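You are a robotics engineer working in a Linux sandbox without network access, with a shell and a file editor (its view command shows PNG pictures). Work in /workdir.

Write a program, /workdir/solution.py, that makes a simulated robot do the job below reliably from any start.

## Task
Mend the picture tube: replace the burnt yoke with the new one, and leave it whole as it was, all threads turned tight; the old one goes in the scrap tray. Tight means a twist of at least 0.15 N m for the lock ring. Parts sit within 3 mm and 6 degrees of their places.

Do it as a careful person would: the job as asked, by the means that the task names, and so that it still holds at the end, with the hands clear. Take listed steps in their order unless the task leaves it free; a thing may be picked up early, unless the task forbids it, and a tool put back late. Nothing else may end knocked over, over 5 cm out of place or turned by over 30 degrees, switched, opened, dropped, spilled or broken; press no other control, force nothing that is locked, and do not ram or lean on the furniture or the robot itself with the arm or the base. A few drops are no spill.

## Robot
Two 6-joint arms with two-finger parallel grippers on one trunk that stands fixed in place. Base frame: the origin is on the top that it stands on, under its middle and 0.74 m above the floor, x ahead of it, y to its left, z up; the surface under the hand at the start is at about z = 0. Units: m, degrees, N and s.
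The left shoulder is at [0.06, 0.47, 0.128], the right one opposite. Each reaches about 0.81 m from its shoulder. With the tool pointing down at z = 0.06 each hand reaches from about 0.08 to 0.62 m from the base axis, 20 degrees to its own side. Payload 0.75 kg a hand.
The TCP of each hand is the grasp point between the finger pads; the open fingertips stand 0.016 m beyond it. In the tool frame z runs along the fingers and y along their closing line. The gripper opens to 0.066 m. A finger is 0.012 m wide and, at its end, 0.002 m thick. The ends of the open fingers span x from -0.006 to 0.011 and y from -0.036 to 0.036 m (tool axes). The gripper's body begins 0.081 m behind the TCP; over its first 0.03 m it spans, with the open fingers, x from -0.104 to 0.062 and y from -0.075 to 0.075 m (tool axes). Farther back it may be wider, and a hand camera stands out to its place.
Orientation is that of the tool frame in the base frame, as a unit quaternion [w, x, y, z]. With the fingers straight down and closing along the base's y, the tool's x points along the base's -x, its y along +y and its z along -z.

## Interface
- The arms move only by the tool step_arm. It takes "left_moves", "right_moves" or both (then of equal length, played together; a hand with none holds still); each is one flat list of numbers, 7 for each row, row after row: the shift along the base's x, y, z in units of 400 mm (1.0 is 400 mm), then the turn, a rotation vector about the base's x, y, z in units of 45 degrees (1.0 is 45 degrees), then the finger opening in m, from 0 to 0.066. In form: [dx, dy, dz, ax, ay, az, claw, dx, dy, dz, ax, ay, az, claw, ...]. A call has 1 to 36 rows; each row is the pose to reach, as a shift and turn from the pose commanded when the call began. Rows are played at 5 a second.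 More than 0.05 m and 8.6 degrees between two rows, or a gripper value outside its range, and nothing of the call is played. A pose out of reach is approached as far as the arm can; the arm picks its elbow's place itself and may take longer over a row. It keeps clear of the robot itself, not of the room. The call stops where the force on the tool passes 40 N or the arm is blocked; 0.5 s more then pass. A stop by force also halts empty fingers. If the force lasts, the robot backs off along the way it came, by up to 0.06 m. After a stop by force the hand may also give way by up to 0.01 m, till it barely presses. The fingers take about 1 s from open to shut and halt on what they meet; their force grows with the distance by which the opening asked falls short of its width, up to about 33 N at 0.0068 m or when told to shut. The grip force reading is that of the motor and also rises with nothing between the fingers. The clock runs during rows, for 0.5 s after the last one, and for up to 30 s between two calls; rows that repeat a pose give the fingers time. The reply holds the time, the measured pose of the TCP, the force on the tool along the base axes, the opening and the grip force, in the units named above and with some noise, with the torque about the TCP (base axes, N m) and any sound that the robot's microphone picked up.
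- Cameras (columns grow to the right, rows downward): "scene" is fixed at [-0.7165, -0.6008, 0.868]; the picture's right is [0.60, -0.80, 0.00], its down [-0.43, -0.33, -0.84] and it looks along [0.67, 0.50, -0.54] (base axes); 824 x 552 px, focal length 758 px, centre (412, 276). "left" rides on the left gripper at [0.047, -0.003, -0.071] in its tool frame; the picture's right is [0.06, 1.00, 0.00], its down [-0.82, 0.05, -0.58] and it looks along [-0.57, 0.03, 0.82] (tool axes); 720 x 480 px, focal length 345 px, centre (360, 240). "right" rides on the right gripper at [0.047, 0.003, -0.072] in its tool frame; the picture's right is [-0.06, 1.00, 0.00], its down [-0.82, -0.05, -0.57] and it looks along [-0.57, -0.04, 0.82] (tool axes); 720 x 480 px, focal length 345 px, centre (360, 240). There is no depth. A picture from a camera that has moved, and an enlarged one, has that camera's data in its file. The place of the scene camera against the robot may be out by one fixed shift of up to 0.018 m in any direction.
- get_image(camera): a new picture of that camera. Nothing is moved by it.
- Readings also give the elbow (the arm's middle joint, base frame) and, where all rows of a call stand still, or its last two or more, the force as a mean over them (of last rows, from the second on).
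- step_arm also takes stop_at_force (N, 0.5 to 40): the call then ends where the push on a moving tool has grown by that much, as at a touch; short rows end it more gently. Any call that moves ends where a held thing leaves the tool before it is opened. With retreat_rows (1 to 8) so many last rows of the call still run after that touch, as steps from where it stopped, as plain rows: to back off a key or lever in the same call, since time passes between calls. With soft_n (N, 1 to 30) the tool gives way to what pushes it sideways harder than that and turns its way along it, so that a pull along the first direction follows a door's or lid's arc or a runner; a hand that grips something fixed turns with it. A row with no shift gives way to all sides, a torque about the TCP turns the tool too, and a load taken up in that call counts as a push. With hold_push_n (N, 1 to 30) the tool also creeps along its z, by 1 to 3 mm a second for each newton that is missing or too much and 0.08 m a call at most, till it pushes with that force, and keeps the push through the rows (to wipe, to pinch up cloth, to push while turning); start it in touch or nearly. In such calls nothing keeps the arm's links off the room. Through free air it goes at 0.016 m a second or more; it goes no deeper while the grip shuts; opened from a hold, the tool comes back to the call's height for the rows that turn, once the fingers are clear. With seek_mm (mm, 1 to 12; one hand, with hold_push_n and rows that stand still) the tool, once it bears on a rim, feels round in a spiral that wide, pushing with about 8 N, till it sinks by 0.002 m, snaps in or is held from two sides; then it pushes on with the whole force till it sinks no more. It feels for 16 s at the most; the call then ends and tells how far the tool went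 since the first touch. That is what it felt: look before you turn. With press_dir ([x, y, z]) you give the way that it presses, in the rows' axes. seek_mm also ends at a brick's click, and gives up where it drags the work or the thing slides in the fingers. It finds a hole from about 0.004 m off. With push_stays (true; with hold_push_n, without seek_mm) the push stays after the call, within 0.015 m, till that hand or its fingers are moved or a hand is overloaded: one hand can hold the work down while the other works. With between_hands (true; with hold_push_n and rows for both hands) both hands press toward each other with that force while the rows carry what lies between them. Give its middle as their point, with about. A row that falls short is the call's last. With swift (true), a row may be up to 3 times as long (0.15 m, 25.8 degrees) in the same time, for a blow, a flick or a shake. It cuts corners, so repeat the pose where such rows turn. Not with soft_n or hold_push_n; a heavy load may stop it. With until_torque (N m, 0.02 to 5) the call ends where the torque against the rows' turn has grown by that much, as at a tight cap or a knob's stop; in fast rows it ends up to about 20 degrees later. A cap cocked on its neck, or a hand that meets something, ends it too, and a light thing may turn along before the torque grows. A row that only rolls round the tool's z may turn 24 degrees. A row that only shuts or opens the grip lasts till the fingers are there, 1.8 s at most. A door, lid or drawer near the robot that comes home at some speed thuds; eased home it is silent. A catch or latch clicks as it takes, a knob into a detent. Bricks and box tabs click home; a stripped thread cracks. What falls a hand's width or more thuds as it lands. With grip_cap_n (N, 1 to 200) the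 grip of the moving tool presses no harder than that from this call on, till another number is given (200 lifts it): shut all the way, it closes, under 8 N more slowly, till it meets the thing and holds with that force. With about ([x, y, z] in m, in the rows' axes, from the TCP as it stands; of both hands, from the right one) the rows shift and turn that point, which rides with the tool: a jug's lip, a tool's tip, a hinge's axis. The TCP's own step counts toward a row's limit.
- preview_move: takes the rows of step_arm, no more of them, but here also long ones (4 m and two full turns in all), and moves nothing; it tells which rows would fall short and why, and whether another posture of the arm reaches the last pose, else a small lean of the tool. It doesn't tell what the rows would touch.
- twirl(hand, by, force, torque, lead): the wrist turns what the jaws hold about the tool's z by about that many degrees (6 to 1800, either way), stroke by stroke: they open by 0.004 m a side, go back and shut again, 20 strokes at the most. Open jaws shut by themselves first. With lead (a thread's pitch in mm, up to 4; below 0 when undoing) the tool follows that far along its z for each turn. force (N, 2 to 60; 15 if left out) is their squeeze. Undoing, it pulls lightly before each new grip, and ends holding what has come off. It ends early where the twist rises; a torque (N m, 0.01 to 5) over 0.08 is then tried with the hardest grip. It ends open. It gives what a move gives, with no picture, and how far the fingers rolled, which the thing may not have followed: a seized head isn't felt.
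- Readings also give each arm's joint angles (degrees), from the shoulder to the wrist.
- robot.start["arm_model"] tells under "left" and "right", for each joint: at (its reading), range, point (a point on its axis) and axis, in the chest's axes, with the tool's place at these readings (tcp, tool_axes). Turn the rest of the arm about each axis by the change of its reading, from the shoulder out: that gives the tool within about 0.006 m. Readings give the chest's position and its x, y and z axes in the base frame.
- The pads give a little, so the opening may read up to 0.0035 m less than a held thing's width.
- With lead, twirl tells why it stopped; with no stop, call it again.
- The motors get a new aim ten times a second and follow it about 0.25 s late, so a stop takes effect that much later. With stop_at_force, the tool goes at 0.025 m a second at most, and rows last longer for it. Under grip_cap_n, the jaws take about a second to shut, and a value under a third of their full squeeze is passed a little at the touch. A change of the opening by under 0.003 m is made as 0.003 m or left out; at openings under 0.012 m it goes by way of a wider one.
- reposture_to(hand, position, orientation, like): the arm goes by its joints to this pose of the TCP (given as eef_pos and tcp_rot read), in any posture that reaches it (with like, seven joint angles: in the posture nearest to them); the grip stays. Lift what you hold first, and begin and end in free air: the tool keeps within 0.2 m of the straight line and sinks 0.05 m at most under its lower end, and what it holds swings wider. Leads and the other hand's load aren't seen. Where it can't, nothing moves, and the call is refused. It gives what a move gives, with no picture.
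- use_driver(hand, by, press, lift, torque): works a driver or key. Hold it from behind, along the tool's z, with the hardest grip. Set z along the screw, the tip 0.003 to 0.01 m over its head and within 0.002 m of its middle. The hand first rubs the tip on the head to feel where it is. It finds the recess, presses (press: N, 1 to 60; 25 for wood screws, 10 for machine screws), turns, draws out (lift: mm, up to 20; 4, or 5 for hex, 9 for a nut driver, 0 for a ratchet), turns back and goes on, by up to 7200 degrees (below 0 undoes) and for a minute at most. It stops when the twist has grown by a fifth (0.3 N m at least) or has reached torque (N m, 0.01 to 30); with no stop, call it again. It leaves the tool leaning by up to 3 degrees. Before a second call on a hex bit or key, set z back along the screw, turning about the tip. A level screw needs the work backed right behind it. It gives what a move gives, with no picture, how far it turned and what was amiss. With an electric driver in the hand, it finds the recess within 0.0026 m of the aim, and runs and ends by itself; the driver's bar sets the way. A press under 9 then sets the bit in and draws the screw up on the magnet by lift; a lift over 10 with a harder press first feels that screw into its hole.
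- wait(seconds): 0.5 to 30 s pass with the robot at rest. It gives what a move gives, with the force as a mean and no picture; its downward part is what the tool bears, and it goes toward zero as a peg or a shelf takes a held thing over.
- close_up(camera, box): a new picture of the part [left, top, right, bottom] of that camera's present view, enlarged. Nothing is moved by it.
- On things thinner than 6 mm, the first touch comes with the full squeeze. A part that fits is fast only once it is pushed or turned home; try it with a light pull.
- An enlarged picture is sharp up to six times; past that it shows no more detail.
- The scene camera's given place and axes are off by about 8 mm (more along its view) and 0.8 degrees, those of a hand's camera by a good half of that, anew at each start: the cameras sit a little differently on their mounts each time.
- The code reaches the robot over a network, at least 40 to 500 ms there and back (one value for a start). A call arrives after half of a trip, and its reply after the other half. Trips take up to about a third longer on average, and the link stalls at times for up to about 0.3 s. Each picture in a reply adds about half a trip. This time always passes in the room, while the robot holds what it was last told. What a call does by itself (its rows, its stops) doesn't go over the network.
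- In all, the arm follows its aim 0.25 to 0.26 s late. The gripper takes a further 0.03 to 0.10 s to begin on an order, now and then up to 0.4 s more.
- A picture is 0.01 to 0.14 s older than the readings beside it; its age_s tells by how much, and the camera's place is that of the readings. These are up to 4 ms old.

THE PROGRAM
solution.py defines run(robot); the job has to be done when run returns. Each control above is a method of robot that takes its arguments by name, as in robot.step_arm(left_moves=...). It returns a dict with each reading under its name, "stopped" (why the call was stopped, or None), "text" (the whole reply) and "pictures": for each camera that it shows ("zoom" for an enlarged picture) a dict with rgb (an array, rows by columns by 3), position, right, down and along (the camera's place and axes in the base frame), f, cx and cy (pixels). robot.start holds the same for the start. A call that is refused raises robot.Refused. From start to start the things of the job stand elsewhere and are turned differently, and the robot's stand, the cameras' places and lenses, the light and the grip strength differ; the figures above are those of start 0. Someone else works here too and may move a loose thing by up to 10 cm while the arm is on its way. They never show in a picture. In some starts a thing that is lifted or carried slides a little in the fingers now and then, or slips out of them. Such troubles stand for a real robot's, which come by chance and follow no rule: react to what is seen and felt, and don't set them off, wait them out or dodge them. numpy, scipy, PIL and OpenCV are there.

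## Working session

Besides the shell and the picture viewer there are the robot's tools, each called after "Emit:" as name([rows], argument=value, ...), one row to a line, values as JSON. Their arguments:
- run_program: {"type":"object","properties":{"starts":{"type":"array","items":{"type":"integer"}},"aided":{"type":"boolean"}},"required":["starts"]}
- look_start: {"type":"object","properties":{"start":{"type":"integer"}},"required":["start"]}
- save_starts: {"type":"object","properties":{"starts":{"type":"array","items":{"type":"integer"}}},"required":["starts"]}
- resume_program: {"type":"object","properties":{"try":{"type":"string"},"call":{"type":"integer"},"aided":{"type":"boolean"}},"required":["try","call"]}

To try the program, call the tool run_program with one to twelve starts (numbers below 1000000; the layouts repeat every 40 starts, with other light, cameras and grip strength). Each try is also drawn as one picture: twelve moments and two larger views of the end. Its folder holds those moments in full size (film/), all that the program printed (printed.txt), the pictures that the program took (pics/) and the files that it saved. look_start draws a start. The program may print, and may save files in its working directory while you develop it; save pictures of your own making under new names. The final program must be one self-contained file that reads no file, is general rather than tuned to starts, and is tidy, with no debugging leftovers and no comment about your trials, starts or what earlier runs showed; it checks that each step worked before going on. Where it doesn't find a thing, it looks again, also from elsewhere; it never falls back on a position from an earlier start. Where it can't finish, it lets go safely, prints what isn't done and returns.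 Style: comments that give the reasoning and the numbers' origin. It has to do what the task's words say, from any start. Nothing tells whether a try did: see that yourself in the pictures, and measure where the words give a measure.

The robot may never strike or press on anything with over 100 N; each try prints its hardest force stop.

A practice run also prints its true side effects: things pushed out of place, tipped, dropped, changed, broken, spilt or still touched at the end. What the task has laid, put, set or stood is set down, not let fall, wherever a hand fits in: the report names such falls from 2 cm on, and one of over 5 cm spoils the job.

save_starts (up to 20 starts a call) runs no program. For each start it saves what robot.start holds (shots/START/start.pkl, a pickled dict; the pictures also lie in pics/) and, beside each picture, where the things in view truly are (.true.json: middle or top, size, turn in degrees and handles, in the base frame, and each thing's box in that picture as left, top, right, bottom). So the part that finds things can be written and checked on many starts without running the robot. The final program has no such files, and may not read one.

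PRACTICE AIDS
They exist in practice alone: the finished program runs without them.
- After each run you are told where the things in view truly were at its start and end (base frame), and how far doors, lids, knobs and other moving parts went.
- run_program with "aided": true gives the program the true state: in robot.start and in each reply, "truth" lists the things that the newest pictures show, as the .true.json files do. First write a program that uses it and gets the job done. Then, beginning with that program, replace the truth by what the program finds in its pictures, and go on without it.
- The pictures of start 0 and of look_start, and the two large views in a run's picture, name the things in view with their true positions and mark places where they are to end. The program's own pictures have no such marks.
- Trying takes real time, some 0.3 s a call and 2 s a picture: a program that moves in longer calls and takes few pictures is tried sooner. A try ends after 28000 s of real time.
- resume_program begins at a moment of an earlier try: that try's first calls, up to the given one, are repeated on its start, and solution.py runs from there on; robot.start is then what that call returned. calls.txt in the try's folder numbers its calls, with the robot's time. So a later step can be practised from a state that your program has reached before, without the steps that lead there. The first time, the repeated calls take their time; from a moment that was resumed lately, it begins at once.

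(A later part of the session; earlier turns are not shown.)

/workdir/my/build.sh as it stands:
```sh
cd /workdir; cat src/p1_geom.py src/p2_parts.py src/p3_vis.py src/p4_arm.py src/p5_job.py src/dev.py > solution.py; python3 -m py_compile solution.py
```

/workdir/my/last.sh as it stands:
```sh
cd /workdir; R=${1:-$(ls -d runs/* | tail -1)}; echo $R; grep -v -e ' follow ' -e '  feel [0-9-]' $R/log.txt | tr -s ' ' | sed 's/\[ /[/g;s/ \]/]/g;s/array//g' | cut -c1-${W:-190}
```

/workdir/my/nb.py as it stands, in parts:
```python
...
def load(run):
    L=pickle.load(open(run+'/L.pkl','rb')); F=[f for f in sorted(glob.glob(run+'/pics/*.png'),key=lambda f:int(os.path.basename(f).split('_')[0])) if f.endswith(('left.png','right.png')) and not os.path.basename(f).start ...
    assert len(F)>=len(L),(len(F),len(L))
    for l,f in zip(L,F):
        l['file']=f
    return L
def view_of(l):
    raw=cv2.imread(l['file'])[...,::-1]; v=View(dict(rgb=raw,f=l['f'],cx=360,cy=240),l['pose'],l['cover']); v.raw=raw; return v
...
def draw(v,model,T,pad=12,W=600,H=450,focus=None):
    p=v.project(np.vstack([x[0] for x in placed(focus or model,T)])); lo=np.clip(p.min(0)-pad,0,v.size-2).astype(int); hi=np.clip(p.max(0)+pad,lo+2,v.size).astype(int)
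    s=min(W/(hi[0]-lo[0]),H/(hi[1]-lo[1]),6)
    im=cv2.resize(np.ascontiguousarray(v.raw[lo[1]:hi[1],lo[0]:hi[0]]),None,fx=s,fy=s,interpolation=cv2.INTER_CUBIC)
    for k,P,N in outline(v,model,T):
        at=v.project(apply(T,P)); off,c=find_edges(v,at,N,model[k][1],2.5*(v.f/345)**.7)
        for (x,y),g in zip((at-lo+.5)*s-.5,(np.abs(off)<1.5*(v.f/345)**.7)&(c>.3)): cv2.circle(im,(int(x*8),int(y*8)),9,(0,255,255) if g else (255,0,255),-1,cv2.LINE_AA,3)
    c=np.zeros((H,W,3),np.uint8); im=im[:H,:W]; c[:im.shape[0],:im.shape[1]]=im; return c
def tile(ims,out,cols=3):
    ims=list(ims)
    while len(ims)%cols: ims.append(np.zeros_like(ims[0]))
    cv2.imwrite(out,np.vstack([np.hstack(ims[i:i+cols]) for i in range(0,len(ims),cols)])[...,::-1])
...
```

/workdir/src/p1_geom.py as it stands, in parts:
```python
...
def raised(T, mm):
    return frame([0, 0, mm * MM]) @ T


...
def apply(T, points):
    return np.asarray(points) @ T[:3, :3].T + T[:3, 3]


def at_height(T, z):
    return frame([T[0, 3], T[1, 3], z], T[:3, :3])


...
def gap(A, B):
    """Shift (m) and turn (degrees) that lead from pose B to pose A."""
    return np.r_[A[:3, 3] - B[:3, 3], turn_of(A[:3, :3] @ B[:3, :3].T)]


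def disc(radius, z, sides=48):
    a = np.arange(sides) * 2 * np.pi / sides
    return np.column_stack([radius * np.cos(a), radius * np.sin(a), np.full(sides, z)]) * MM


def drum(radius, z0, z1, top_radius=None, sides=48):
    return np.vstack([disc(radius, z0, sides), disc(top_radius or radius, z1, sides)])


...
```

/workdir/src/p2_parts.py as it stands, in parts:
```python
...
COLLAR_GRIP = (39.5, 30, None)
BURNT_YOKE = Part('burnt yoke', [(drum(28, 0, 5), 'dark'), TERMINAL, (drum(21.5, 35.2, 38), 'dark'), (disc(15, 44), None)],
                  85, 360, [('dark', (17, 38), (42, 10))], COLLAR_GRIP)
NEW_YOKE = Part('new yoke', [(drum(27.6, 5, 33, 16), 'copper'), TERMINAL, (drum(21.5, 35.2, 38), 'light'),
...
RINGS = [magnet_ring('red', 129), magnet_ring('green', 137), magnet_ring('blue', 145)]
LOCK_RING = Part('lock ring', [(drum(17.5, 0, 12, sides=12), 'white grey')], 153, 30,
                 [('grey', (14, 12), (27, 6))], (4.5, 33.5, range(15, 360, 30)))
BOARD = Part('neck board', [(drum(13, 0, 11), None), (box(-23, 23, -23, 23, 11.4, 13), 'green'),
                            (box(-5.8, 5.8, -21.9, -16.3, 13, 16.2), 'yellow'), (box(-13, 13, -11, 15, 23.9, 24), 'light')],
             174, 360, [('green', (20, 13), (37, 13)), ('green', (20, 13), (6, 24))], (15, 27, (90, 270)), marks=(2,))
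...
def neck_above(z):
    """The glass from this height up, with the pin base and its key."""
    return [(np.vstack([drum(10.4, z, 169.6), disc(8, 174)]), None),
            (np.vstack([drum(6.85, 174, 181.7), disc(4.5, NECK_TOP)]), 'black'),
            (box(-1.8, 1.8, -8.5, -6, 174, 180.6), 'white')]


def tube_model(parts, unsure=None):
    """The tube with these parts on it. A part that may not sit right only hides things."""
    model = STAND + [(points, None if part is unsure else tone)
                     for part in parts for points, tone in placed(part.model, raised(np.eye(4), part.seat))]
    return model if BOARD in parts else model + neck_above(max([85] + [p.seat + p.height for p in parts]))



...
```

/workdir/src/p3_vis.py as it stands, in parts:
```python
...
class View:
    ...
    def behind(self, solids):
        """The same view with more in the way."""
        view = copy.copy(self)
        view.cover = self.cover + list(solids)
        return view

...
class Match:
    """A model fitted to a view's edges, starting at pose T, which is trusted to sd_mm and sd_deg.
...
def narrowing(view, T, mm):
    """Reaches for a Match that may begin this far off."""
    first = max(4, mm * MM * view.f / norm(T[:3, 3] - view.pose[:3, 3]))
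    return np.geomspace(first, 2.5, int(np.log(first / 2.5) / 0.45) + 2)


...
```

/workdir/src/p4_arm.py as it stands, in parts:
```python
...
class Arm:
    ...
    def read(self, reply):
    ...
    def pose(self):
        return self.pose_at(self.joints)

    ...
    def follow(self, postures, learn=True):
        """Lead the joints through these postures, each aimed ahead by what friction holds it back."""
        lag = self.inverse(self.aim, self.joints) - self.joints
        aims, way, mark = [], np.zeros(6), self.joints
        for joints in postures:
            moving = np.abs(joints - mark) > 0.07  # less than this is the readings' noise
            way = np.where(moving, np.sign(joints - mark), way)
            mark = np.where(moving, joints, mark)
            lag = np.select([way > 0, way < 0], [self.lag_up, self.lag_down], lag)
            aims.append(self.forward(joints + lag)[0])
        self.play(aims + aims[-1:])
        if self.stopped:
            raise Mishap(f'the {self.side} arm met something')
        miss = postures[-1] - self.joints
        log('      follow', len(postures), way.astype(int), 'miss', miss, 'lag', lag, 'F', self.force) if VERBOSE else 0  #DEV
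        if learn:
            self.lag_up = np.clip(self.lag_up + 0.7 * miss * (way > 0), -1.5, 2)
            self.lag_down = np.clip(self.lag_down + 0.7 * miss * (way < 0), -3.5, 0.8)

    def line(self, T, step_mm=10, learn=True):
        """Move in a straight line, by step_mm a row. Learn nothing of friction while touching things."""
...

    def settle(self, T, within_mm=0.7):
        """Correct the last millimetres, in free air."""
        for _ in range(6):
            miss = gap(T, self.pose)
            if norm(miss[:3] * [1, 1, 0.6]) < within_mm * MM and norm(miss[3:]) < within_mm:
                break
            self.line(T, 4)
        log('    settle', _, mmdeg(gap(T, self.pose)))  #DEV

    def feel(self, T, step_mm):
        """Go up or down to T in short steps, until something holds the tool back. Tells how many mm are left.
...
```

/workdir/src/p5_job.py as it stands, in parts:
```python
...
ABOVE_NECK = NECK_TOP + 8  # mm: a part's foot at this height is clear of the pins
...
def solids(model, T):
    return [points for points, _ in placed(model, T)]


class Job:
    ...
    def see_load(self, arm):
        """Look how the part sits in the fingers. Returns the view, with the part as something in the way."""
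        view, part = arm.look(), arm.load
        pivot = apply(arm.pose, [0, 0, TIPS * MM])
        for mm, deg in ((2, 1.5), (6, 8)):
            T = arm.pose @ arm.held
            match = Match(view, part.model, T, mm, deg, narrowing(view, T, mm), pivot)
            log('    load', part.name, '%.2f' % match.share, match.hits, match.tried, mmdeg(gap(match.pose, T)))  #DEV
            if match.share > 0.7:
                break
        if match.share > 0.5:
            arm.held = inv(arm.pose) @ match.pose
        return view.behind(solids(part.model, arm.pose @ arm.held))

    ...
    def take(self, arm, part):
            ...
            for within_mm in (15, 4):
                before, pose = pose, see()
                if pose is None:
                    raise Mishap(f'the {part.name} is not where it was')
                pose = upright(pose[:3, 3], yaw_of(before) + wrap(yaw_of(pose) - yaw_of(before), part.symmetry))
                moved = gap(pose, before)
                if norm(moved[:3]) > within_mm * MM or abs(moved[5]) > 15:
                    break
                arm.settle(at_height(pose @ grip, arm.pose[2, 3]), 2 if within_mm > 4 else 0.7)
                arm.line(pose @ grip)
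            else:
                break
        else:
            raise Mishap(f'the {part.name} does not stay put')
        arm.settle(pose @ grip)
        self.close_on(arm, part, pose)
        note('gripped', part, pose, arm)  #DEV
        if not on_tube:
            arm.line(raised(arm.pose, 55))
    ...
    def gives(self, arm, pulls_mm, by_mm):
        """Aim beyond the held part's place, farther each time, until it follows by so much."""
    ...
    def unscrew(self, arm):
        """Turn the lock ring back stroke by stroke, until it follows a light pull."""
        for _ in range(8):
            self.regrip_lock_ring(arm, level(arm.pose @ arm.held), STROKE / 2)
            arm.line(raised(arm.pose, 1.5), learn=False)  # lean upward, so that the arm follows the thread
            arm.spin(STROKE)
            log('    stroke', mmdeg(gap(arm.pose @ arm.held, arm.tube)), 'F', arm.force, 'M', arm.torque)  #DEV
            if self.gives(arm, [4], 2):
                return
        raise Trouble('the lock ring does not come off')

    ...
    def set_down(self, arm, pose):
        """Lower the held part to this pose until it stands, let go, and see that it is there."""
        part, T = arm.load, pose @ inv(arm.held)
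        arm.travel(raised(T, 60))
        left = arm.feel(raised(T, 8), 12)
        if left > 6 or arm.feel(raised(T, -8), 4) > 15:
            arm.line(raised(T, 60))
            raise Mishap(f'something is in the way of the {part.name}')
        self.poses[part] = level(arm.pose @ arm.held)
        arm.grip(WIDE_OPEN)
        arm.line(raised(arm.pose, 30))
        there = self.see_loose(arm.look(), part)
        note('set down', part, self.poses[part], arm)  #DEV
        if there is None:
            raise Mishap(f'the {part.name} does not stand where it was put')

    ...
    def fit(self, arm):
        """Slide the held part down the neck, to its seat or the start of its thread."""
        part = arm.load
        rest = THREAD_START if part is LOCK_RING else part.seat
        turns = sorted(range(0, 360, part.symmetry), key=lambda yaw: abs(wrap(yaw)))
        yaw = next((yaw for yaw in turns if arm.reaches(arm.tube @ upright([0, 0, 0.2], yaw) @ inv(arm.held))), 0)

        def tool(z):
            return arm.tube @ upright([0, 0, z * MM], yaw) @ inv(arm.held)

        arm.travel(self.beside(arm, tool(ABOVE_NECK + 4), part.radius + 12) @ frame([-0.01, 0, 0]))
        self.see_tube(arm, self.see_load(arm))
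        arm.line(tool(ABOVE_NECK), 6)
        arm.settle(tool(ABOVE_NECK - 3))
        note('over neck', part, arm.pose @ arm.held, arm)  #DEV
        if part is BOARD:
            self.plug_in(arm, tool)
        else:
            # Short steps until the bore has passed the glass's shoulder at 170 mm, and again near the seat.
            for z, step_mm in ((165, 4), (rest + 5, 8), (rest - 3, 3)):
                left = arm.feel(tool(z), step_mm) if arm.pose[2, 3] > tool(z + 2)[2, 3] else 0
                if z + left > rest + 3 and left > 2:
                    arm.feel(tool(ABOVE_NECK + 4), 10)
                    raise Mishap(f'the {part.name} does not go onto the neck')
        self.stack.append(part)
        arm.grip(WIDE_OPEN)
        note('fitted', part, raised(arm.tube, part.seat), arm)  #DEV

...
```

View /workdir/my/a.png

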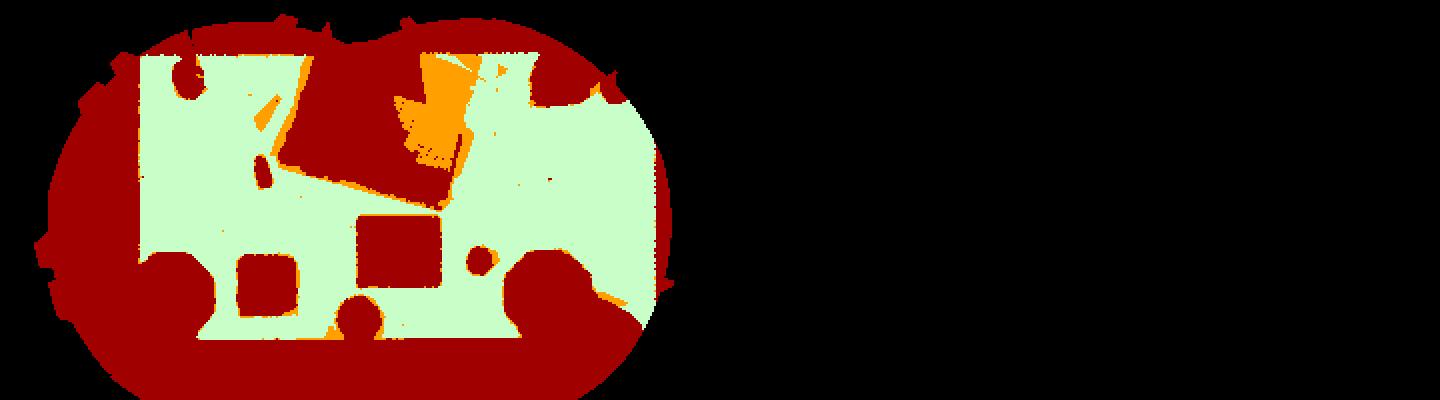

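Emit:
run_program(starts=[0], aided=true)

```text
start 0: the program ran to its end; ended at 569 s after 267 calls; force stops 0; side effects: none; picture: runs/018_start0/film.png
truly, at the start (base frame, m): new yoke middle [0.143, -0.3, 0.022], turned 108.0 degrees; red magnet ring middle [0.17, -0.1, 0.133], turned -90.0 degrees; green magnet ring middle [0.17, -0.1, 0.141], turned -90.0 degrees; blue magnet ring middle [0.17, -0.1, 0.149], turned -90.0 degrees; lock ring middle [0.17, -0.1, 0.159], turned -90.0 degrees; neck board middle [0.17, -0.1, 0.186], turned -90.0 degrees; burnt yoke middle [0.17, -0.1, 0.107], turned -90.0 degrees; scrap top [0.09, 0.23, 0.004], turned -90.0 degrees; leaflet middle [0.423, -0.032, 0.133], turned -105.0 degrees; green peg middle [0.37, 0.24, 0.008], turned -169.0 degrees; wire reel middle [0.585, 0.42, 0.015], turned -86.0 degrees
truly, at the end (base frame, m): new yoke middle [0.143, -0.3, 0.022], turned 108.0 degrees; red magnet ring middle [0.34, -0.402, 0.004], turned 179.0 degrees; green magnet ring middle [0.255, -0.401, 0.004], turned -165.0 degrees; blue magnet ring middle [0.03, -0.259, 0.004], turned -90.0 degrees; lock ring middle [0.366, -0.332, 0.006], turned 149.0 degrees; neck board middle [0.276, -0.315, 0.012], turned -105.0 degrees; burnt yoke middle [0.17, -0.1, 0.107], turned -90.0 degrees; scrap top [0.09, 0.23, 0.004], turned -90.0 degrees; leaflet middle [0.423, -0.032, 0.133], turned -105.0 degrees; scrap tray middle [0.09, 0.23, 0.015], turned -90.0 degrees; green peg middle [0.37, 0.24, 0.008], turned -169.0 degrees; wire reel middle [0.585, 0.42, 0.015], turned -86.0 degrees
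^^^^^^^^^^^^^^^^^^^^^^^^^^^^^^^^^^^^^^^^^^^^^^^^^^^^^^^^
  File "solution.py", line 1171, in move
    self.take(arm, part)
    ~~~~~~~~~^^^^^^^^^^^
  File "solution.py", line 1003, in take
    raise Mishap(f'the {part.name} is not where it was')
<run_path>.Mishap: the burnt yoke is not where it was

cpu 51 calls 267
```

```bash
cd /workdir; W=150 bash my/last.sh | sed -n '/=== move neck/,$p' | grep -v -e '^ ' | sed 's/tube \(0\.[0-9]*\) \[[^]]*\]/tube \1/' | head -150
```

```text
[48] === move neck board
[48] grip neck board cost 0.04 heading 0
[50] tube 0.95 [0.6 0.1 -0.2 -0.1 -0. -0.2]
[50] top neck board ('0.94', ([0, 74, 58, 56]), ([-0.3, -0.1, 0. , -0.1, -0.1, -0.2]))
[50] settle 0 [0.8 0. 0. 0.7 -0.1 -0.5]
[52] tube 0.97 [-0.1 0.2 -0.1 -0. -0. -0.]
[52] top neck board ('0.93', ([0, 86, 60, 53]), ([-0.2, -0.1, -0. , -0. , -0.1, -0.]))
[56] settle 4 [0.5 0.4 -0.1 -0.1 -0.1 0.1]
[57] settle 0 [-0.3 0.1 0.8 0.2 -0.1 0.1]
[58] * gripped neck board [168.4 -98.4 173.6] -89.9 w 26.8 | last truth [0.17, -0.1] 0.174 -90.0 0
[59] gives 4 [0.1 0.1 0.1 -0.6 0.1 0.] F [-4.3 -10. -6.8] w 26.8
[60] >> step_arm heard: pop | None
[60] gives 7 [0.5 -0.3 7.1 -0.2 -0.1 0.] F [-0.7 1.2 -4.1] w 26.8
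[62] feel ends 0.6 [0.2 -0. -0.2 0. 0.2] F [-1.9 -6.1 -3.]
[62] spot [((275.0, -315.0), 0.03)]
[64] load neck board 0.74 [0 57 57 4] [0 57 60 43] [0.3 -0. -0.4 -0.2 -0.3 -0.1]
[70] feel ends 0.1 [-1.1 -1.3 -0.1 0.2 0.1] F [0.6 0.6 2.7]
[73] feel ends 8.1 [-1.5 -1.5 -0.2 0.3 -0.] F [-4.8 0.2 19.5]
[76] loose neck board ('0.84', ([0, 86, 57, 30]), ([-0.1, 0.1, 0.1, -0.1, -0.2, -0.1]))
[76] * set down neck board [276.6 -313.3 0.2] -105.1 w 65.8 | last truth [0.276, -0.315] 0.0 -105.0 0
[76] === move lock ring
[76] grip lock ring cost 0.00 heading 75
[79] tube 0.91 [-0.2 -0.4 0.1 -0.1 -0.3 0.1]
[79] top lock ring ('1.00', ([60]), ([0.1, -0.1, 0.4, -0. , -0. , -0.2]))
[80] settle 1 [0.2 -0.3 1.8 0.2 -0.2 0.]
[82] tube 0.86 [-0.1 0.3 -0. -0.1 -0.2 -0.1]
[82] top lock ring ('1.00', ([57]), ([0.1, -0.1, -0.3, -0. , -0. , 0.2]))
[86] settle 4 [-0.3 0.3 0.8 0. -0. 0.1]
[88] settle 1 [0. -0.4 -0.4 0.1 0.1 0.3]
[89] * gripped lock ring [168.3 -98.5 152.4] -89.6 w 33.8 | last truth [0.17, -0.1] 0.153 -90.0 0
[97] settle 5 [1. -0.9 0.5 0.1 0.1 0.]
[101] stroke [0.3 -0.1 153.8 -0.1 -0.3 -60.5] F [-0.3 -1.9 -0.2] M [-0.51 -0.34 -0.01]
[102] gives 4 [-0.1 0.1 0.1 -0.3 0. 0.5] F [1.8 -1.4 -22.4] w 33.5
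[112] settle 5 [-0.8 -0.2 0.2 -0. 0.2 -0.]
[116] stroke [0.2 0.1 154.9 0.1 -0.2 -120.7] F [-0.2 4. -7.1] M [-0.19 -0.26 -0.07]
[117] gives 4 [-0. -0. 0.1 0. -0. 0.4] F [0.5 0.5 -17.9] w 33.8
[123] settle 3 [0.3 -0.2 0.7 -0.1 -0.1 0.1]
[127] stroke [0.4 -0.1 156.2 -0.4 1. 179.] F [-3.4 -8.3 -0.2] M [-0.18 -0.28 -0.03]
[128] gives 4 [-0.1 0.1 0.1 -0. 0.1 0.7] F [-0.5 -1.6 -21.4] w 33.8
[133] settle 2 [0.2 0.3 -0.9 -0.2 0. -0.]
[137] stroke [0.8 0.1 157.6 0.3 0. 118.5] F [1.3 1.3 -0.1] M [0.02 0. 0.02]
[138] gives 4 [-0. 0.8 5.2 0. -0. 0.6] F [1.1 -0.5 -3.4] w 33.8
[141] feel ends 0.6 [-0.6 -0.3 -0.3 -0. 0.3] F [0.8 0.8 -3.5]
[141] spot [((365.0, -330.0), 0.02)]
[144] load lock ring 0.80 [40] [50] [0.6 -0.2 0.2 0.1 -0. -0.2]
[150] feel ends 0.7 [-0.1 -0.1 -0. 0.4 -0.] F [1.4 0.7 2.2]
[153] feel ends 9.2 [-1. 0.1 -0.1 0.5 -0.] F [-3.1 -1.4 10.5]
[156] loose lock ring ('0.98', ([59]), ([0. , 0.2, -0.2, 0. , -0. , -0.6]))
[156] * set down lock ring [366.2 -329.9 1.] 149.4 w 65.8 | last truth [0.366, -0.332] 0.0 149.0 0
[156] === move blue ring
[156] grip blue ring cost 0.01 heading 90
[159] tube 0.94 [-0.2 -0. -0. -0. -0.2 0.]
[159] top blue ring ('0.93', ([22, 14, 44]), ([0.2, -0.1, 0.3, -0.1, -0. , 0.]))
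[159] settle 0 [-1.9 0.3 0. 0.1 0. 0.3]
[161] tube 0.85 [0.6 -0. 0.3 -0. -0.2 0.1]
[161] top blue ring ('0.84', ([22, 0, 46]), ([0.1, -0. , -0.2, -0. , 0. , -1.3]))
[167] settle 5 [-0.6 0. -1.1 -0.2 0.1 0.1]
[173] settle 5 [0.4 -0.4 -0.7 -0.2 -0. 0.2]
[174] * gripped blue ring [168.8 -98.5 144.8] -91.0 w 35.7 | last truth [0.17, -0.1] 0.145 -90.0 0
[180] feel ends 0.5 [-0.3 -0.7 -0.1 -0.1 0.1] F [0. 0. -2.9]
[180] spot [((30.0, -260.0), 0.0)]
[182] load blue ring 0.83 [25 15 39] [32 19 44] [0.2 0.2 -0.3 -0.8 -0.2 0.5]
[188] feel ends 0.3 [-0.9 -0.7 0.1 -0.1 0.4] F [0.4 0.7 3.]
[192] feel ends 6.4 [-0.7 -2.1 -0.4 -0.2 0.3] F [1.7 -4.5 27.5]
[195] loose blue ring ('0.98', ([28, 17, 50]), ([-0.3, -0.4, 0. , -0.1, 0. , 0.3]))
[195] * set down blue ring [30.3 -258.2 -1.5] -89.9 w 65.8 | last truth [0.03, -0.259] 0.0 -90.0 0
[195] === move green ring
[195] grip green ring cost 0.01 heading 90
[197] tube 0.91 [-0.7 0.1 0.4 -0.1 -0.3 0.]
[197] top green ring ('0.88', ([16, 0, 41]), ([0.6, 0.2, -0. , 0. , 0. , -1.2]))
[197] settle 0 [-1.5 -0.9 0. 0.5 -0.2 -1.2]
[199] tube 0.79 [0.6 -0.2 -0.4 -0.1 -0.2 0.1]
[199] top green ring ('0.86', ([23, 0, 46]), ([0.4, 0.1, -0.5, -0. , 0. , -1.5]))
[200] settle 1 [-0. 0.1 0.8 0.2 -0.1 0.4]
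[207] settle 5 [0.3 -0.2 -0.4 -0.2 -0. -0.1]
[208] * gripped green ring [169. -98.6 136.5] -91.1 w 35.7 | last truth [0.17, -0.1] 0.137 -91.0 0
[216] feel ends 0.2 [0.8 0.5 0.1 -0.1 -0.1] F [0. 1.6 -2.3]
[216] spot [((255.0, -400.0), 0.0)]
[218] load green ring 0.90 [26 18 41] [31 19 44] [0. -0.1 -0.3 -0.1 0.6 0.6]
[224] feel ends -0.2 [0.1 -0.5 0. -0. 0.1] F [0.2 1.1 3.4]
[227] feel ends 7.9 [-1.6 0. 0. 0.2 -0.1] F [-3.5 -2.8 24.3]
[230] loose green ring ('0.94', ([21, 17, 52]), ([-0.6, 0.2, 0.2, -0. , 0.1, 0.3]))
[230] * set down green ring [256.1 -399.8 0.1] -164.6 w 65.8 | last truth [0.255, -0.401] 0.0 -165.0 0
[230] === move red ring
[230] grip red ring cost 0.01 heading 90
[232] tube 0.90 [-0.6 0.5 0.1 -0.1 -0.2 -0.2]
[232] top red ring ('0.87', ([15, 0, 38]), ([-0. , -0. , 0.2, 0. , 0. , 0.]))
[232] settle 0 [0.2 -1.3 0. 0.5 -0.2 -0.2]
[234] tube 0.72 [0.6 -0.5 0.2 -0. -0.2 0.1]
[234] top red ring ('0.80', ([22, 0, 42]), ([-0.3, 0.2, -0.5, -0.1, -0. , 0.1]))
[240] settle 5 [-0.2 -0.5 0.2 0.1 0.1 -0.3]
[241] settle 0 [0.3 -0.1 -0.2 0.2 0. -0.]
[242] * gripped red ring [168.4 -98.5 128.8] -89.5 w 35.7 | last truth [0.17, -0.1] 0.129 -91.0 0
[249] feel ends -1.8 [-0.2 1.1 -0.2 0.2 -0.1] F [0.9 3.5 -1.2]
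[249] spot [((340.0, -400.0), 0.01)]
[251] load red ring 0.91 [24 19 44] [31 19 46] [-0.1 -0.1 -0.5 0.1 0.6 -0.2]
[258] feel ends 0.2 [-0.5 -0.6 0.1 -0.1 0.3] F [0.2 0.7 2.1]
[261] feel ends 8.7 [-1.4 0.5 -0.1 0. -0.] F [-1.5 -0.3 11.]
[264] loose red ring ('0.99', ([26, 17, 51]), ([-0.1, 0.3, -0.3, 0. , 0.1, -0.3]))
[264] * set down red ring [341.3 -400.2 0.4] 179.7 w 65.8 | last truth [0.34, -0.402] 0.0 179.0 0
[264] === move burnt yoke
[264] grip burnt yoke cost 0.00 heading 75
[267] tube 0.91 [-0.6 0.1 -0.4 -0.1 -0.2 -0.1]
[267] top burnt yoke None
[267] Traceback (most recent call last):
<run_path>.Mishap: the burnt yoke is not where it was
```

```bash
cd /workdir; awk -F'[][]' '($2>=160&&$2<=173)||($2>=200&&$2<=207)||($2>=91&&$2<=97)' runs/018_start0/log.txt | grep -e follow -e settle | tr -s ' ' | cut -c1-140
cat >> my/nb.py <<'E'

VERBOSE=False
def log(*a): pass
def note(*a): pass
def mmdeg(g): return np.r_[g[:3]*1e3,g[3:]].round(1)
exec(open('/workdir/src/p5_job.py').read())
def at(L,call): return [l for l in L if l['call']==call][0]
E
cat > my/g5.py <<'E'
exec(open('/workdir/my/nb.py').read())
L=load('runs/018_start0'); ims=[]
l=at(L,267); v=view_of(l); ims.append(cv2.resize(v.raw,(600,400))); ims.append(draw(v,BURNT_YOKE.model,raised(l['tube'],85),40,600,400))
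l=at(L,234); v=view_of(l); ims.append(draw(v,RINGS[0].model,raised(l['tube'],129),40,600,400))
l=at(L,64); v=view_of(l); ims.append(draw(v,BOARD.model,l['tool']@l['held'],40,600,400))
l=at(L,144); v=view_of(l); ims.append(draw(v,LOCK_RING.model,l['tool']@l['held'],40,600,400))
l=at(L,182); v=view_of(l); ims.append(draw(v,RINGS[2].model,l['tool']@l['held'],40,600,400))
tile(ims,'my/a.png')
E
python3 my/g5.py
```

```text
[92] follow 2 [ 0 0 -1 0 1 1] miss [-0.05 0.03 -0.32 -0.02 0.2 -0.06] lag [ 0.01 -1.69 -0.66 -0.02 0.15 0.22] F [ 0. 0.4 -3.7]
[93] follow 2 [ 0 0 -1 0 1 0] miss [-0.02 0.06 0.13 -0.04 -0.03 -0.02] lag [-0.04 -1.66 -0.89 -0.04 0.29 0.16] F [-0.1 1.5 -2.4]
[94] follow 2 [0 0 1 0 0 0] miss [-0.03 0.08 -0.15 0.04 -0.18 -0.04] lag [-0.06 -1.6 -0.03 -0.08 0.26 0.14] F [1.5 5.8 1.1]
[95] follow 2 [ 0 1 -1 0 -1 0] miss [ 0.06 0.08 -0.09 0.13 -0.03 0.03] lag [-0.09 0.02 -0.8 -0.04 -0.08 0.1 ] F [-2. -4.8 0.3]
[96] follow 2 [ 0 1 -1 1 0 0] miss [ 0.08 -0.05 -0.11 0.09 0.02 0.05] lag [-0.02 0.08 -0.86 0.04 -0.11 0.13] F [-1.6 -5.5 -1.1]
[97] follow 2 [ 1 0 -1 1 0 0] miss [-0.25 -0.15 0.1 0.13 0.01 -0.28] lag [ 0.21 0.02 -0.93 0.1 -0.09 0.18] F [-1. -3.3 -0.6]
[97] settle 5 [ 1. -0.9 0.5 0.1 0.1 0. ]
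[160] follow 7 [ 1 1 1 0 -1 0] miss [ 0.01 -0.24 0.61 0.15 -0.49 -0.09] lag [ 0.25 -0.13 -0.1 -0.1 -0.14 0.07] F [ 1.2 -0.3 2.4]
[162] follow 2 [-1 -1 1 1 -1 1] miss [ 0.02 -0.3 0.01 0.03 -0.03 -0.05] lag [-0.14 -1.8 0.33 0.05 -0.49 0.36] F [0.8 7.1 0.6]
[163] follow 2 [ 0 -1 0 0 0 0] miss [ 0.05 -0.26 -0.05 0.03 -0.01 -0.02] lag [-0.11 -2.01 0.35 0.08 -0.52 0.32] F [ 0.1 4.5 -0.4]
[164] follow 2 [ 0 -1 0 0 0 0] miss [ 0.05 0.01 -0.09 0.11 0.11 -0.35] lag [-0.07 -2.19 0.3 0.11 -0.53 0.3 ] F [2.1 7. 1.6]
[165] follow 2 [ 0 0 -1 1 1 -1] miss [ 0.04 0.15 -0.03 0.07 0.07 -0.03] lag [-0.01 -2.18 -0.6 0.07 0.07 0.06] F [ 0.4 -0.3 -3. ]
[166] follow 2 [0 1 0 1 0 0] miss [ 0.05 0.16 0.02 0.07 0.01 -0.02] lag [ 0.03 -0.29 -0.63 0.12 0.13 0.03] F [-0.6 -4.2 -0.4]
[167] follow 2 [0 1 0 1 0 0] miss [ 0.05 0.14 0.03 0.07 0.02 -0.02] lag [ 0.08 -0.18 -0.6 0.17 0.14 0.01] F [ 0.1 -1.3 1.1]
[167] settle 5 [-0.6 0. -1.1 -0.2 0.1 0.1]
[168] follow 2 [ 0 1 1 1 -1 0] miss [ 0.02 0.06 -0.58 -0.14 0.58 -0.02] lag [ 0.13 -0.09 0.34 0.22 -0.51 -0.01] F [0.6 1.2 2.3]
[169] follow 2 [ 0 0 -1 -1 1 0] miss [ 0.02 -0.34 0.23 0.03 -0.21 -0.05] lag [ 0.15 -0.03 -0.62 -0.11 0.11 -0.04] F [-1.4 -6.9 -1.8]
[170] follow 2 [ 0 -1 1 0 -1 0] miss [ 0.02 0.25 0.11 0.01 -0.27 0.12] lag [ 0.18 -2.19 -0.06 -0.07 -0.1 -0.08] F [1.5 5.8 0.3]
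[171] follow 2 [ 0 1 1 0 -1 1] miss [-0.02 -0.27 -0.13 0.13 0.02 0.04] lag [ 0.2 -0.04 0.01 -0.06 -0.29 0.33] F [ 0.3 -2.6 0.3]
[172] follow 2 [ 0 -1 -1 1 0 0] miss [-0.09 0.18 -0.05 0.07 0.05 -0.33] lag [ 0.18 -2.01 -0.46 0.12 -0.27 0.38] F [ 1.6 2. -2.3]
[173] follow 2 [-1 1 0 1 0 -1] miss [-0.03 0.07 0.04 -0.09 0.04 -0.24] lag [-0.12 -0.23 -0.5 0.17 -0.22 0.04] F [-2. -5.5 -1.7]
[173] settle 5 [ 0.4 -0.4 -0.7 -0.2 -0. 0.2]
[200] follow 2 [ 1 -1 1 1 -1 1] miss [ 0.04 -0.18 0.08 -0.06 -0.17 -0.37] lag [ 0.14 -1.66 -0.12 0.16 -0.17 0.38] F [1.9 4.3 0.9]
[200] settle 1 [-0. 0.1 0.8 0.2 -0.1 0.4]
[201] follow 2 [ 0 -1 1 0 -1 -1] miss [ 0.05 -0.1 -0.03 -0.14 0.18 -0.27] lag [ 0.18 -1.79 -0.06 0.1 -0.29 -0.09] F [1.9 6.8 1.5]
[202] follow 2 [ 0 -1 0 -1 1 -1] miss [-0.07 -0.09 -0.06 -0.1 0.05 -0.07] lag [ 0.23 -1.86 -0.09 -0.08 0.2 -0.27] F [ 2.2 4.4 -0.9]
[203] follow 2 [ 0 -1 0 -1 0 0] miss [-0.07 -0.04 -0.09 -0.1 0.03 0.09] lag [ 0.16 -1.93 -0.15 -0.15 0.25 -0.34] F [ 0.2 3.3 -1.5]
[204] follow 2 [-1 0 -1 -1 0 1] miss [ 0.09 0.03 0.13 0.22 -0.18 0.11] lag [-0.05 -1.97 -0.59 -0.22 0.27 0.13] F [-0.3 -0.8 -3.9]
[205] follow 2 [ 1 0 1 1 -1 1] miss [ 0.01 -0.03 0.28 0.12 -0.22 -0.19] lag [ 0.17 -1.94 -0.08 0.12 -0.16 0.21] F [1.6 4.8 0.4]
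[206] follow 2 [ 0 0 1 1 -1 -1] miss [-0.01 0.01 0.19 0.02 -0.11 0.05] lag [ 0.18 -1.97 0.12 0.2 -0.31 -0.32] F [2.2 6.2 3.4]
[207] follow 2 [ 0 0 1 0 -1 0] miss [-0.01 0.1 -0.06 -0.08 0.11 0.07] lag [ 0.17 -1.96 0.25 0.22 -0.39 -0.27] F [2.3 5.9 1.6]
[207] settle 5 [ 0.3 -0.2 -0.4 -0.2 -0. -0.1]
```

View /workdir/my/a.png

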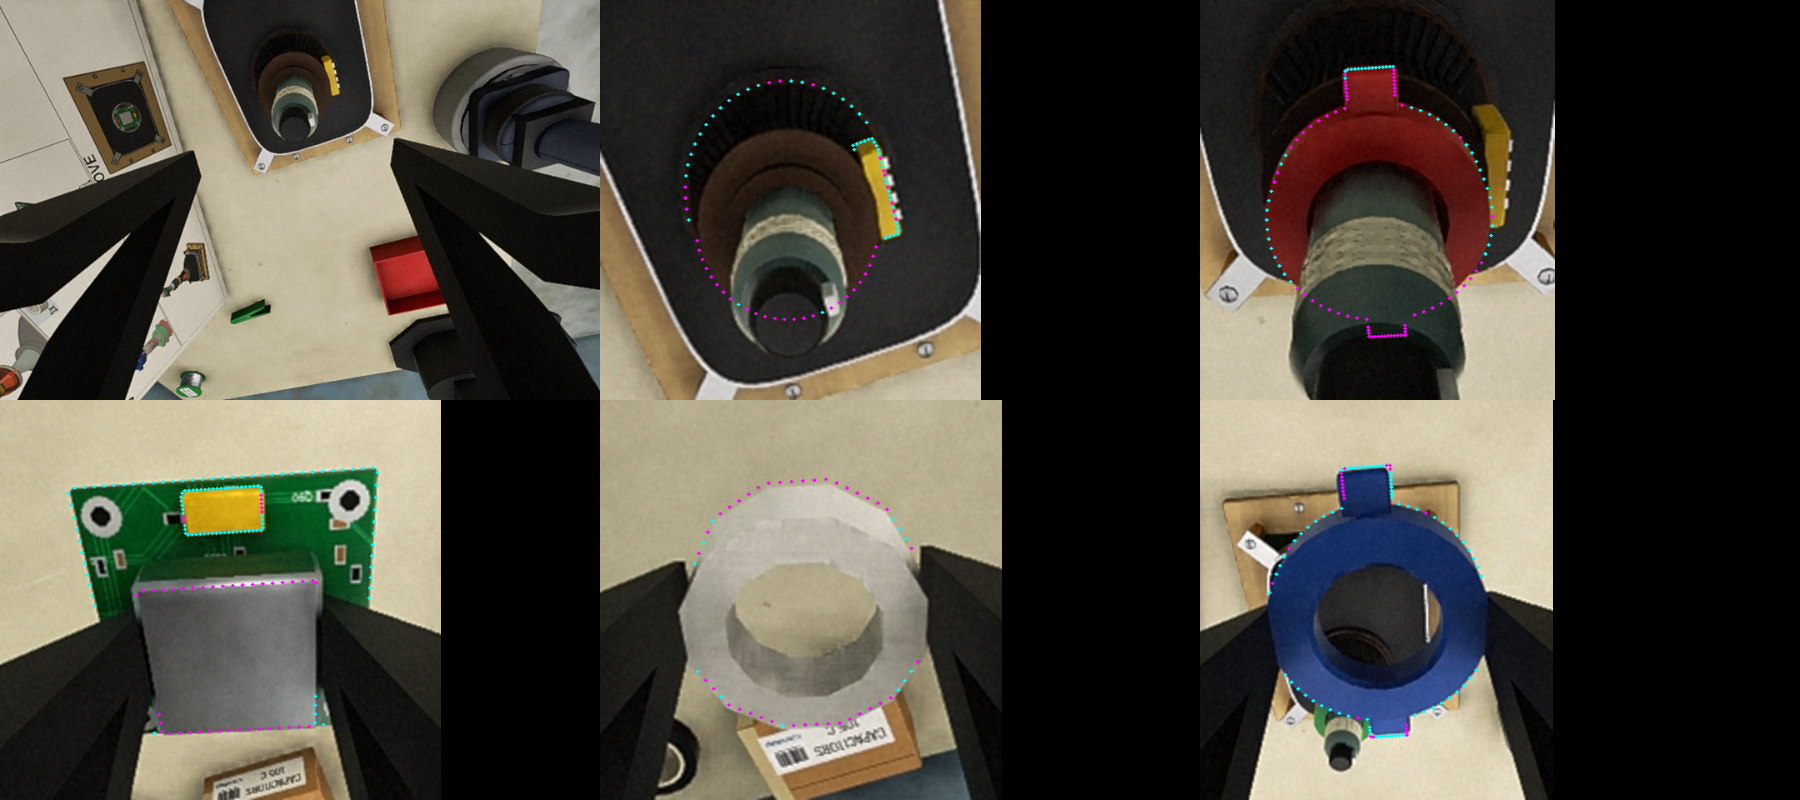

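```bash
cd /workdir; python3 - <<'E'
p=open('src/p2_parts.py').read()
p=p.replace("(drum(21.5, 35.2, 38), 'dark'), (disc(15, 44), None)]","(drum(21.5, 35.2, 38), 'dark wood'), (disc(15, 44), None)]")
p=p.replace("85, 360, [('dark', (17, 38), (42, 10))], COLLAR_GRIP)","85, 360, [('dark', (17, 38), (42, 10))], COLLAR_GRIP, marks=(1,))")
open('src/p2_parts.py','w').write(p)
p=open('src/p4_arm.py').read()
p=p.replace("def settle(self, T, within_mm=0.7):","def settle(self, T, within_mm=1.0):").replace("0.7 * miss","0.55 * miss")
open('src/p4_arm.py','w').write(p)
p=open('src/p5_job.py').read()
p=p.replace("""                arm.settle(at_height(pose @ grip, arm.pose[2, 3]), 2 if within_mm > 4 else 0.7)
                arm.line(pose @ grip)
""","""                if within_mm > 4:
                    arm.settle(at_height(pose @ grip, arm.pose[2, 3]), 3)
                    arm.line(pose @ grip)
""")
p=p.replace("self.gives(arm, [4], 2)","self.gives(arm, [3], 1.5)")
p=p.replace("""        left = arm.feel(raised(T, 8), 12)
        if left > 6 or arm.feel(raised(T, -8), 4) > 15:""","""        if arm.feel(raised(T, 5), 11) > 4 or arm.feel(raised(T, -8), 2.5) > 14:""")
p=p.replace("arm.settle(tool(ABOVE_NECK - 3))","arm.settle(tool(ABOVE_NECK - 3), 0.8)")
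a=p.index("        for mm, deg in ((2, 1.5), (6, 8)):"); b=p.index("        if match.share > 0.5:\n            arm.held")
p=p[:a]+"""        T = arm.pose @ arm.held
        match, slid = (Match(view, part.model, T, mm, deg, narrowing(view, T, mm), pivot) for mm, deg in ((2, 1), (6, 8)))
        if slid.hits.sum() > 1.15 * match.hits.sum():
            match = slid
        log('    load', part.name, '%.2f' % match.share, match.hits, match.tried, mmdeg(gap(match.pose, T)), 'SLID' * (match is slid))  #DEV
"""+p[b:]
open('src/p5_job.py','w').write(p)
E
bash my/build.sh; cat > my/g5.py <<'E'
exec(open('/workdir/my/nb.py').read())
L=load('runs/018_start0'); ims=[]
l=at(L,267); v=view_of(l).behind(solids(neck_above(131),l['tube'])); T=raised(l['tube'],85)
m=Match(v,BURNT_YOKE.model,T,(2,2,2),(.7,.7,10),narrowing(v,T,2)); print(m.share,m.hits,m.tried,mmdeg(gap(m.pose,T)))
E
python3 my/g5.py
```

```text
0.8076923076923077 [15 28 41  0] [26 33 45  0] [-0.3  0.2 -0.1 -0.  -0.1  0.5]
```

Emit:
run_program(starts=[0], aided=true)

```text
start 0: the program ran to its end; ended at 508 s after 234 calls; force stops 0; side effects: none; picture: runs/019_start0/film.png
truly, at the start (base frame, m): new yoke middle [0.143, -0.3, 0.022], turned 108.0 degrees; red magnet ring middle [0.17, -0.1, 0.133], turned -90.0 degrees; green magnet ring middle [0.17, -0.1, 0.141], turned -90.0 degrees; blue magnet ring middle [0.17, -0.1, 0.149], turned -90.0 degrees; lock ring middle [0.17, -0.1, 0.159], turned -90.0 degrees; neck board middle [0.17, -0.1, 0.186], turned -90.0 degrees; burnt yoke middle [0.17, -0.1, 0.107], turned -90.0 degrees; scrap top [0.09, 0.23, 0.004], turned -90.0 degrees; leaflet middle [0.423, -0.032, 0.133], turned -105.0 degrees; green peg middle [0.37,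 0.24, 0.008], turned -169.0 degrees; wire reel middle [0.585, 0.42, 0.015], turned -86.0 degrees
truly, at the end (base frame, m): new yoke middle [0.143, -0.3, 0.022], turned 108.0 degrees; red magnet ring middle [0.339, -0.402, 0.004], turned -180.0 degrees; green magnet ring middle [0.254, -0.406, 0.004], turned -166.0 degrees; blue magnet ring middle [0.03, -0.267, 0.004], turned -90.0 degrees; lock ring middle [0.361, -0.331, 0.006], turned 147.0 degrees; neck board middle [0.27, -0.317, 0.012], turned -105.0 degrees; burnt yoke middle [0.171, -0.1, 0.107], turned -90.0 degrees; scrap top [0.09, 0.23, 0.004], turned -90.0 degrees; leaflet middle [0.423, -0.032, 0.133], turned -105.0 degrees; scrap tray middle [0.09, 0.23, 0.015], turned -90.0 degrees; green peg middle [0.37, 0.24, 0.008], turned -169.0 degrees; wire reel middle [0.585, 0.42, 0.015], turned -86.0 degrees
  ~~~~~~~~~~~~^^^^^^^^^^^^^^^^^
  File "solution.py", line 885, in see_top
    self.see_tube(arm, view, part)
    ~~~~~~~~~~~~~^^^^^^^^^^^^^^^^^
  File "solution.py", line 881, in see_tube
    raise Mishap('the tube does not look as it should')
<run_path>.Mishap: the tube does not look as it should

cpu 38 calls 234
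```

```bash
cd /workdir; W=150 bash my/last.sh | sed -n '/=== move burnt/,$p' | sed 's/tube \(0\.[0-9]*\) \[[^]]*\]/tube \1/' | grep -v -e '^ File' -e '^ [~^]' | head -170
```

```text
[229] === move burnt yoke
[229] grip burnt yoke cost 0.00 heading 75
[232] tube 0.91 [-0.6 -0.4 -0.4 -0.1 -0.2 -0.3]
[232] top burnt yoke ('0.84', ([20, 27, 42, 0]), ([0.8, 0.3, 0.1, 0. , 0.1, 0.8]))
[232] settle 0 [-1.2 -1.5 0. 0.3 -0.1 0.6]
[234] tube 0.53 [0.2 0.5 0. -0.2 -0.1 -0.1]
[234] tube 0.55 [0.2 0.4 0.1 -0.2 -0.1 -0.1]
[234] Traceback (most recent call last):
 try: job.run()
 self.move(worker, BURNT_YOKE, lambda arm: self.park(arm, self.arms))
 self.take(arm, part)
 before, pose = pose, see()
 return self.see_top(arm, view, part) if on_tube else self.see_loose(view, part)
 self.see_tube(arm, view, part)
 raise Mishap('the tube does not look as it should')
<run_path>.Mishap: the tube does not look as it should
```

```bash
cd /workdir; grep '\[234\]' runs/019_start0/log.txt | head -2 | tr -s ' '; cat > my/g5.py <<'E'
exec(open('/workdir/my/nb.py').read())
L=load('runs/019_start0'); ims=[]
l=at(L,234); v=view_of(l); M=tube_model([BURNT_YOKE],BURNT_YOKE)
m=Match(v,M,l['tube'],3,(.3,.3,1),narrowing(v,raised(l['tube'],150),3),pivot=apply(l['tube'],[0,0,.17])); print(m.hits,m.tried)
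tile([draw(v,M,m.pose,400,900,600)],'my/a.png',1)
E
python3 my/g5.py
```

```text
[234] tube 0.53 [78 0 0 0 0 28 0 0 0 0 0 13 29] [ 0.2 0.5 0. -0.2 -0.1 -0.1]
[234] tube 0.55 [78 0 0 0 0 32 0 0 0 0 0 13 29] [ 0.2 0.4 0.1 -0.2 -0.1 -0.1]
[78  0  0  0  0 28  0  0  0  0  0 13 29] [99  0  0  0  0 70  0  0  0  0  0 49 60]
```

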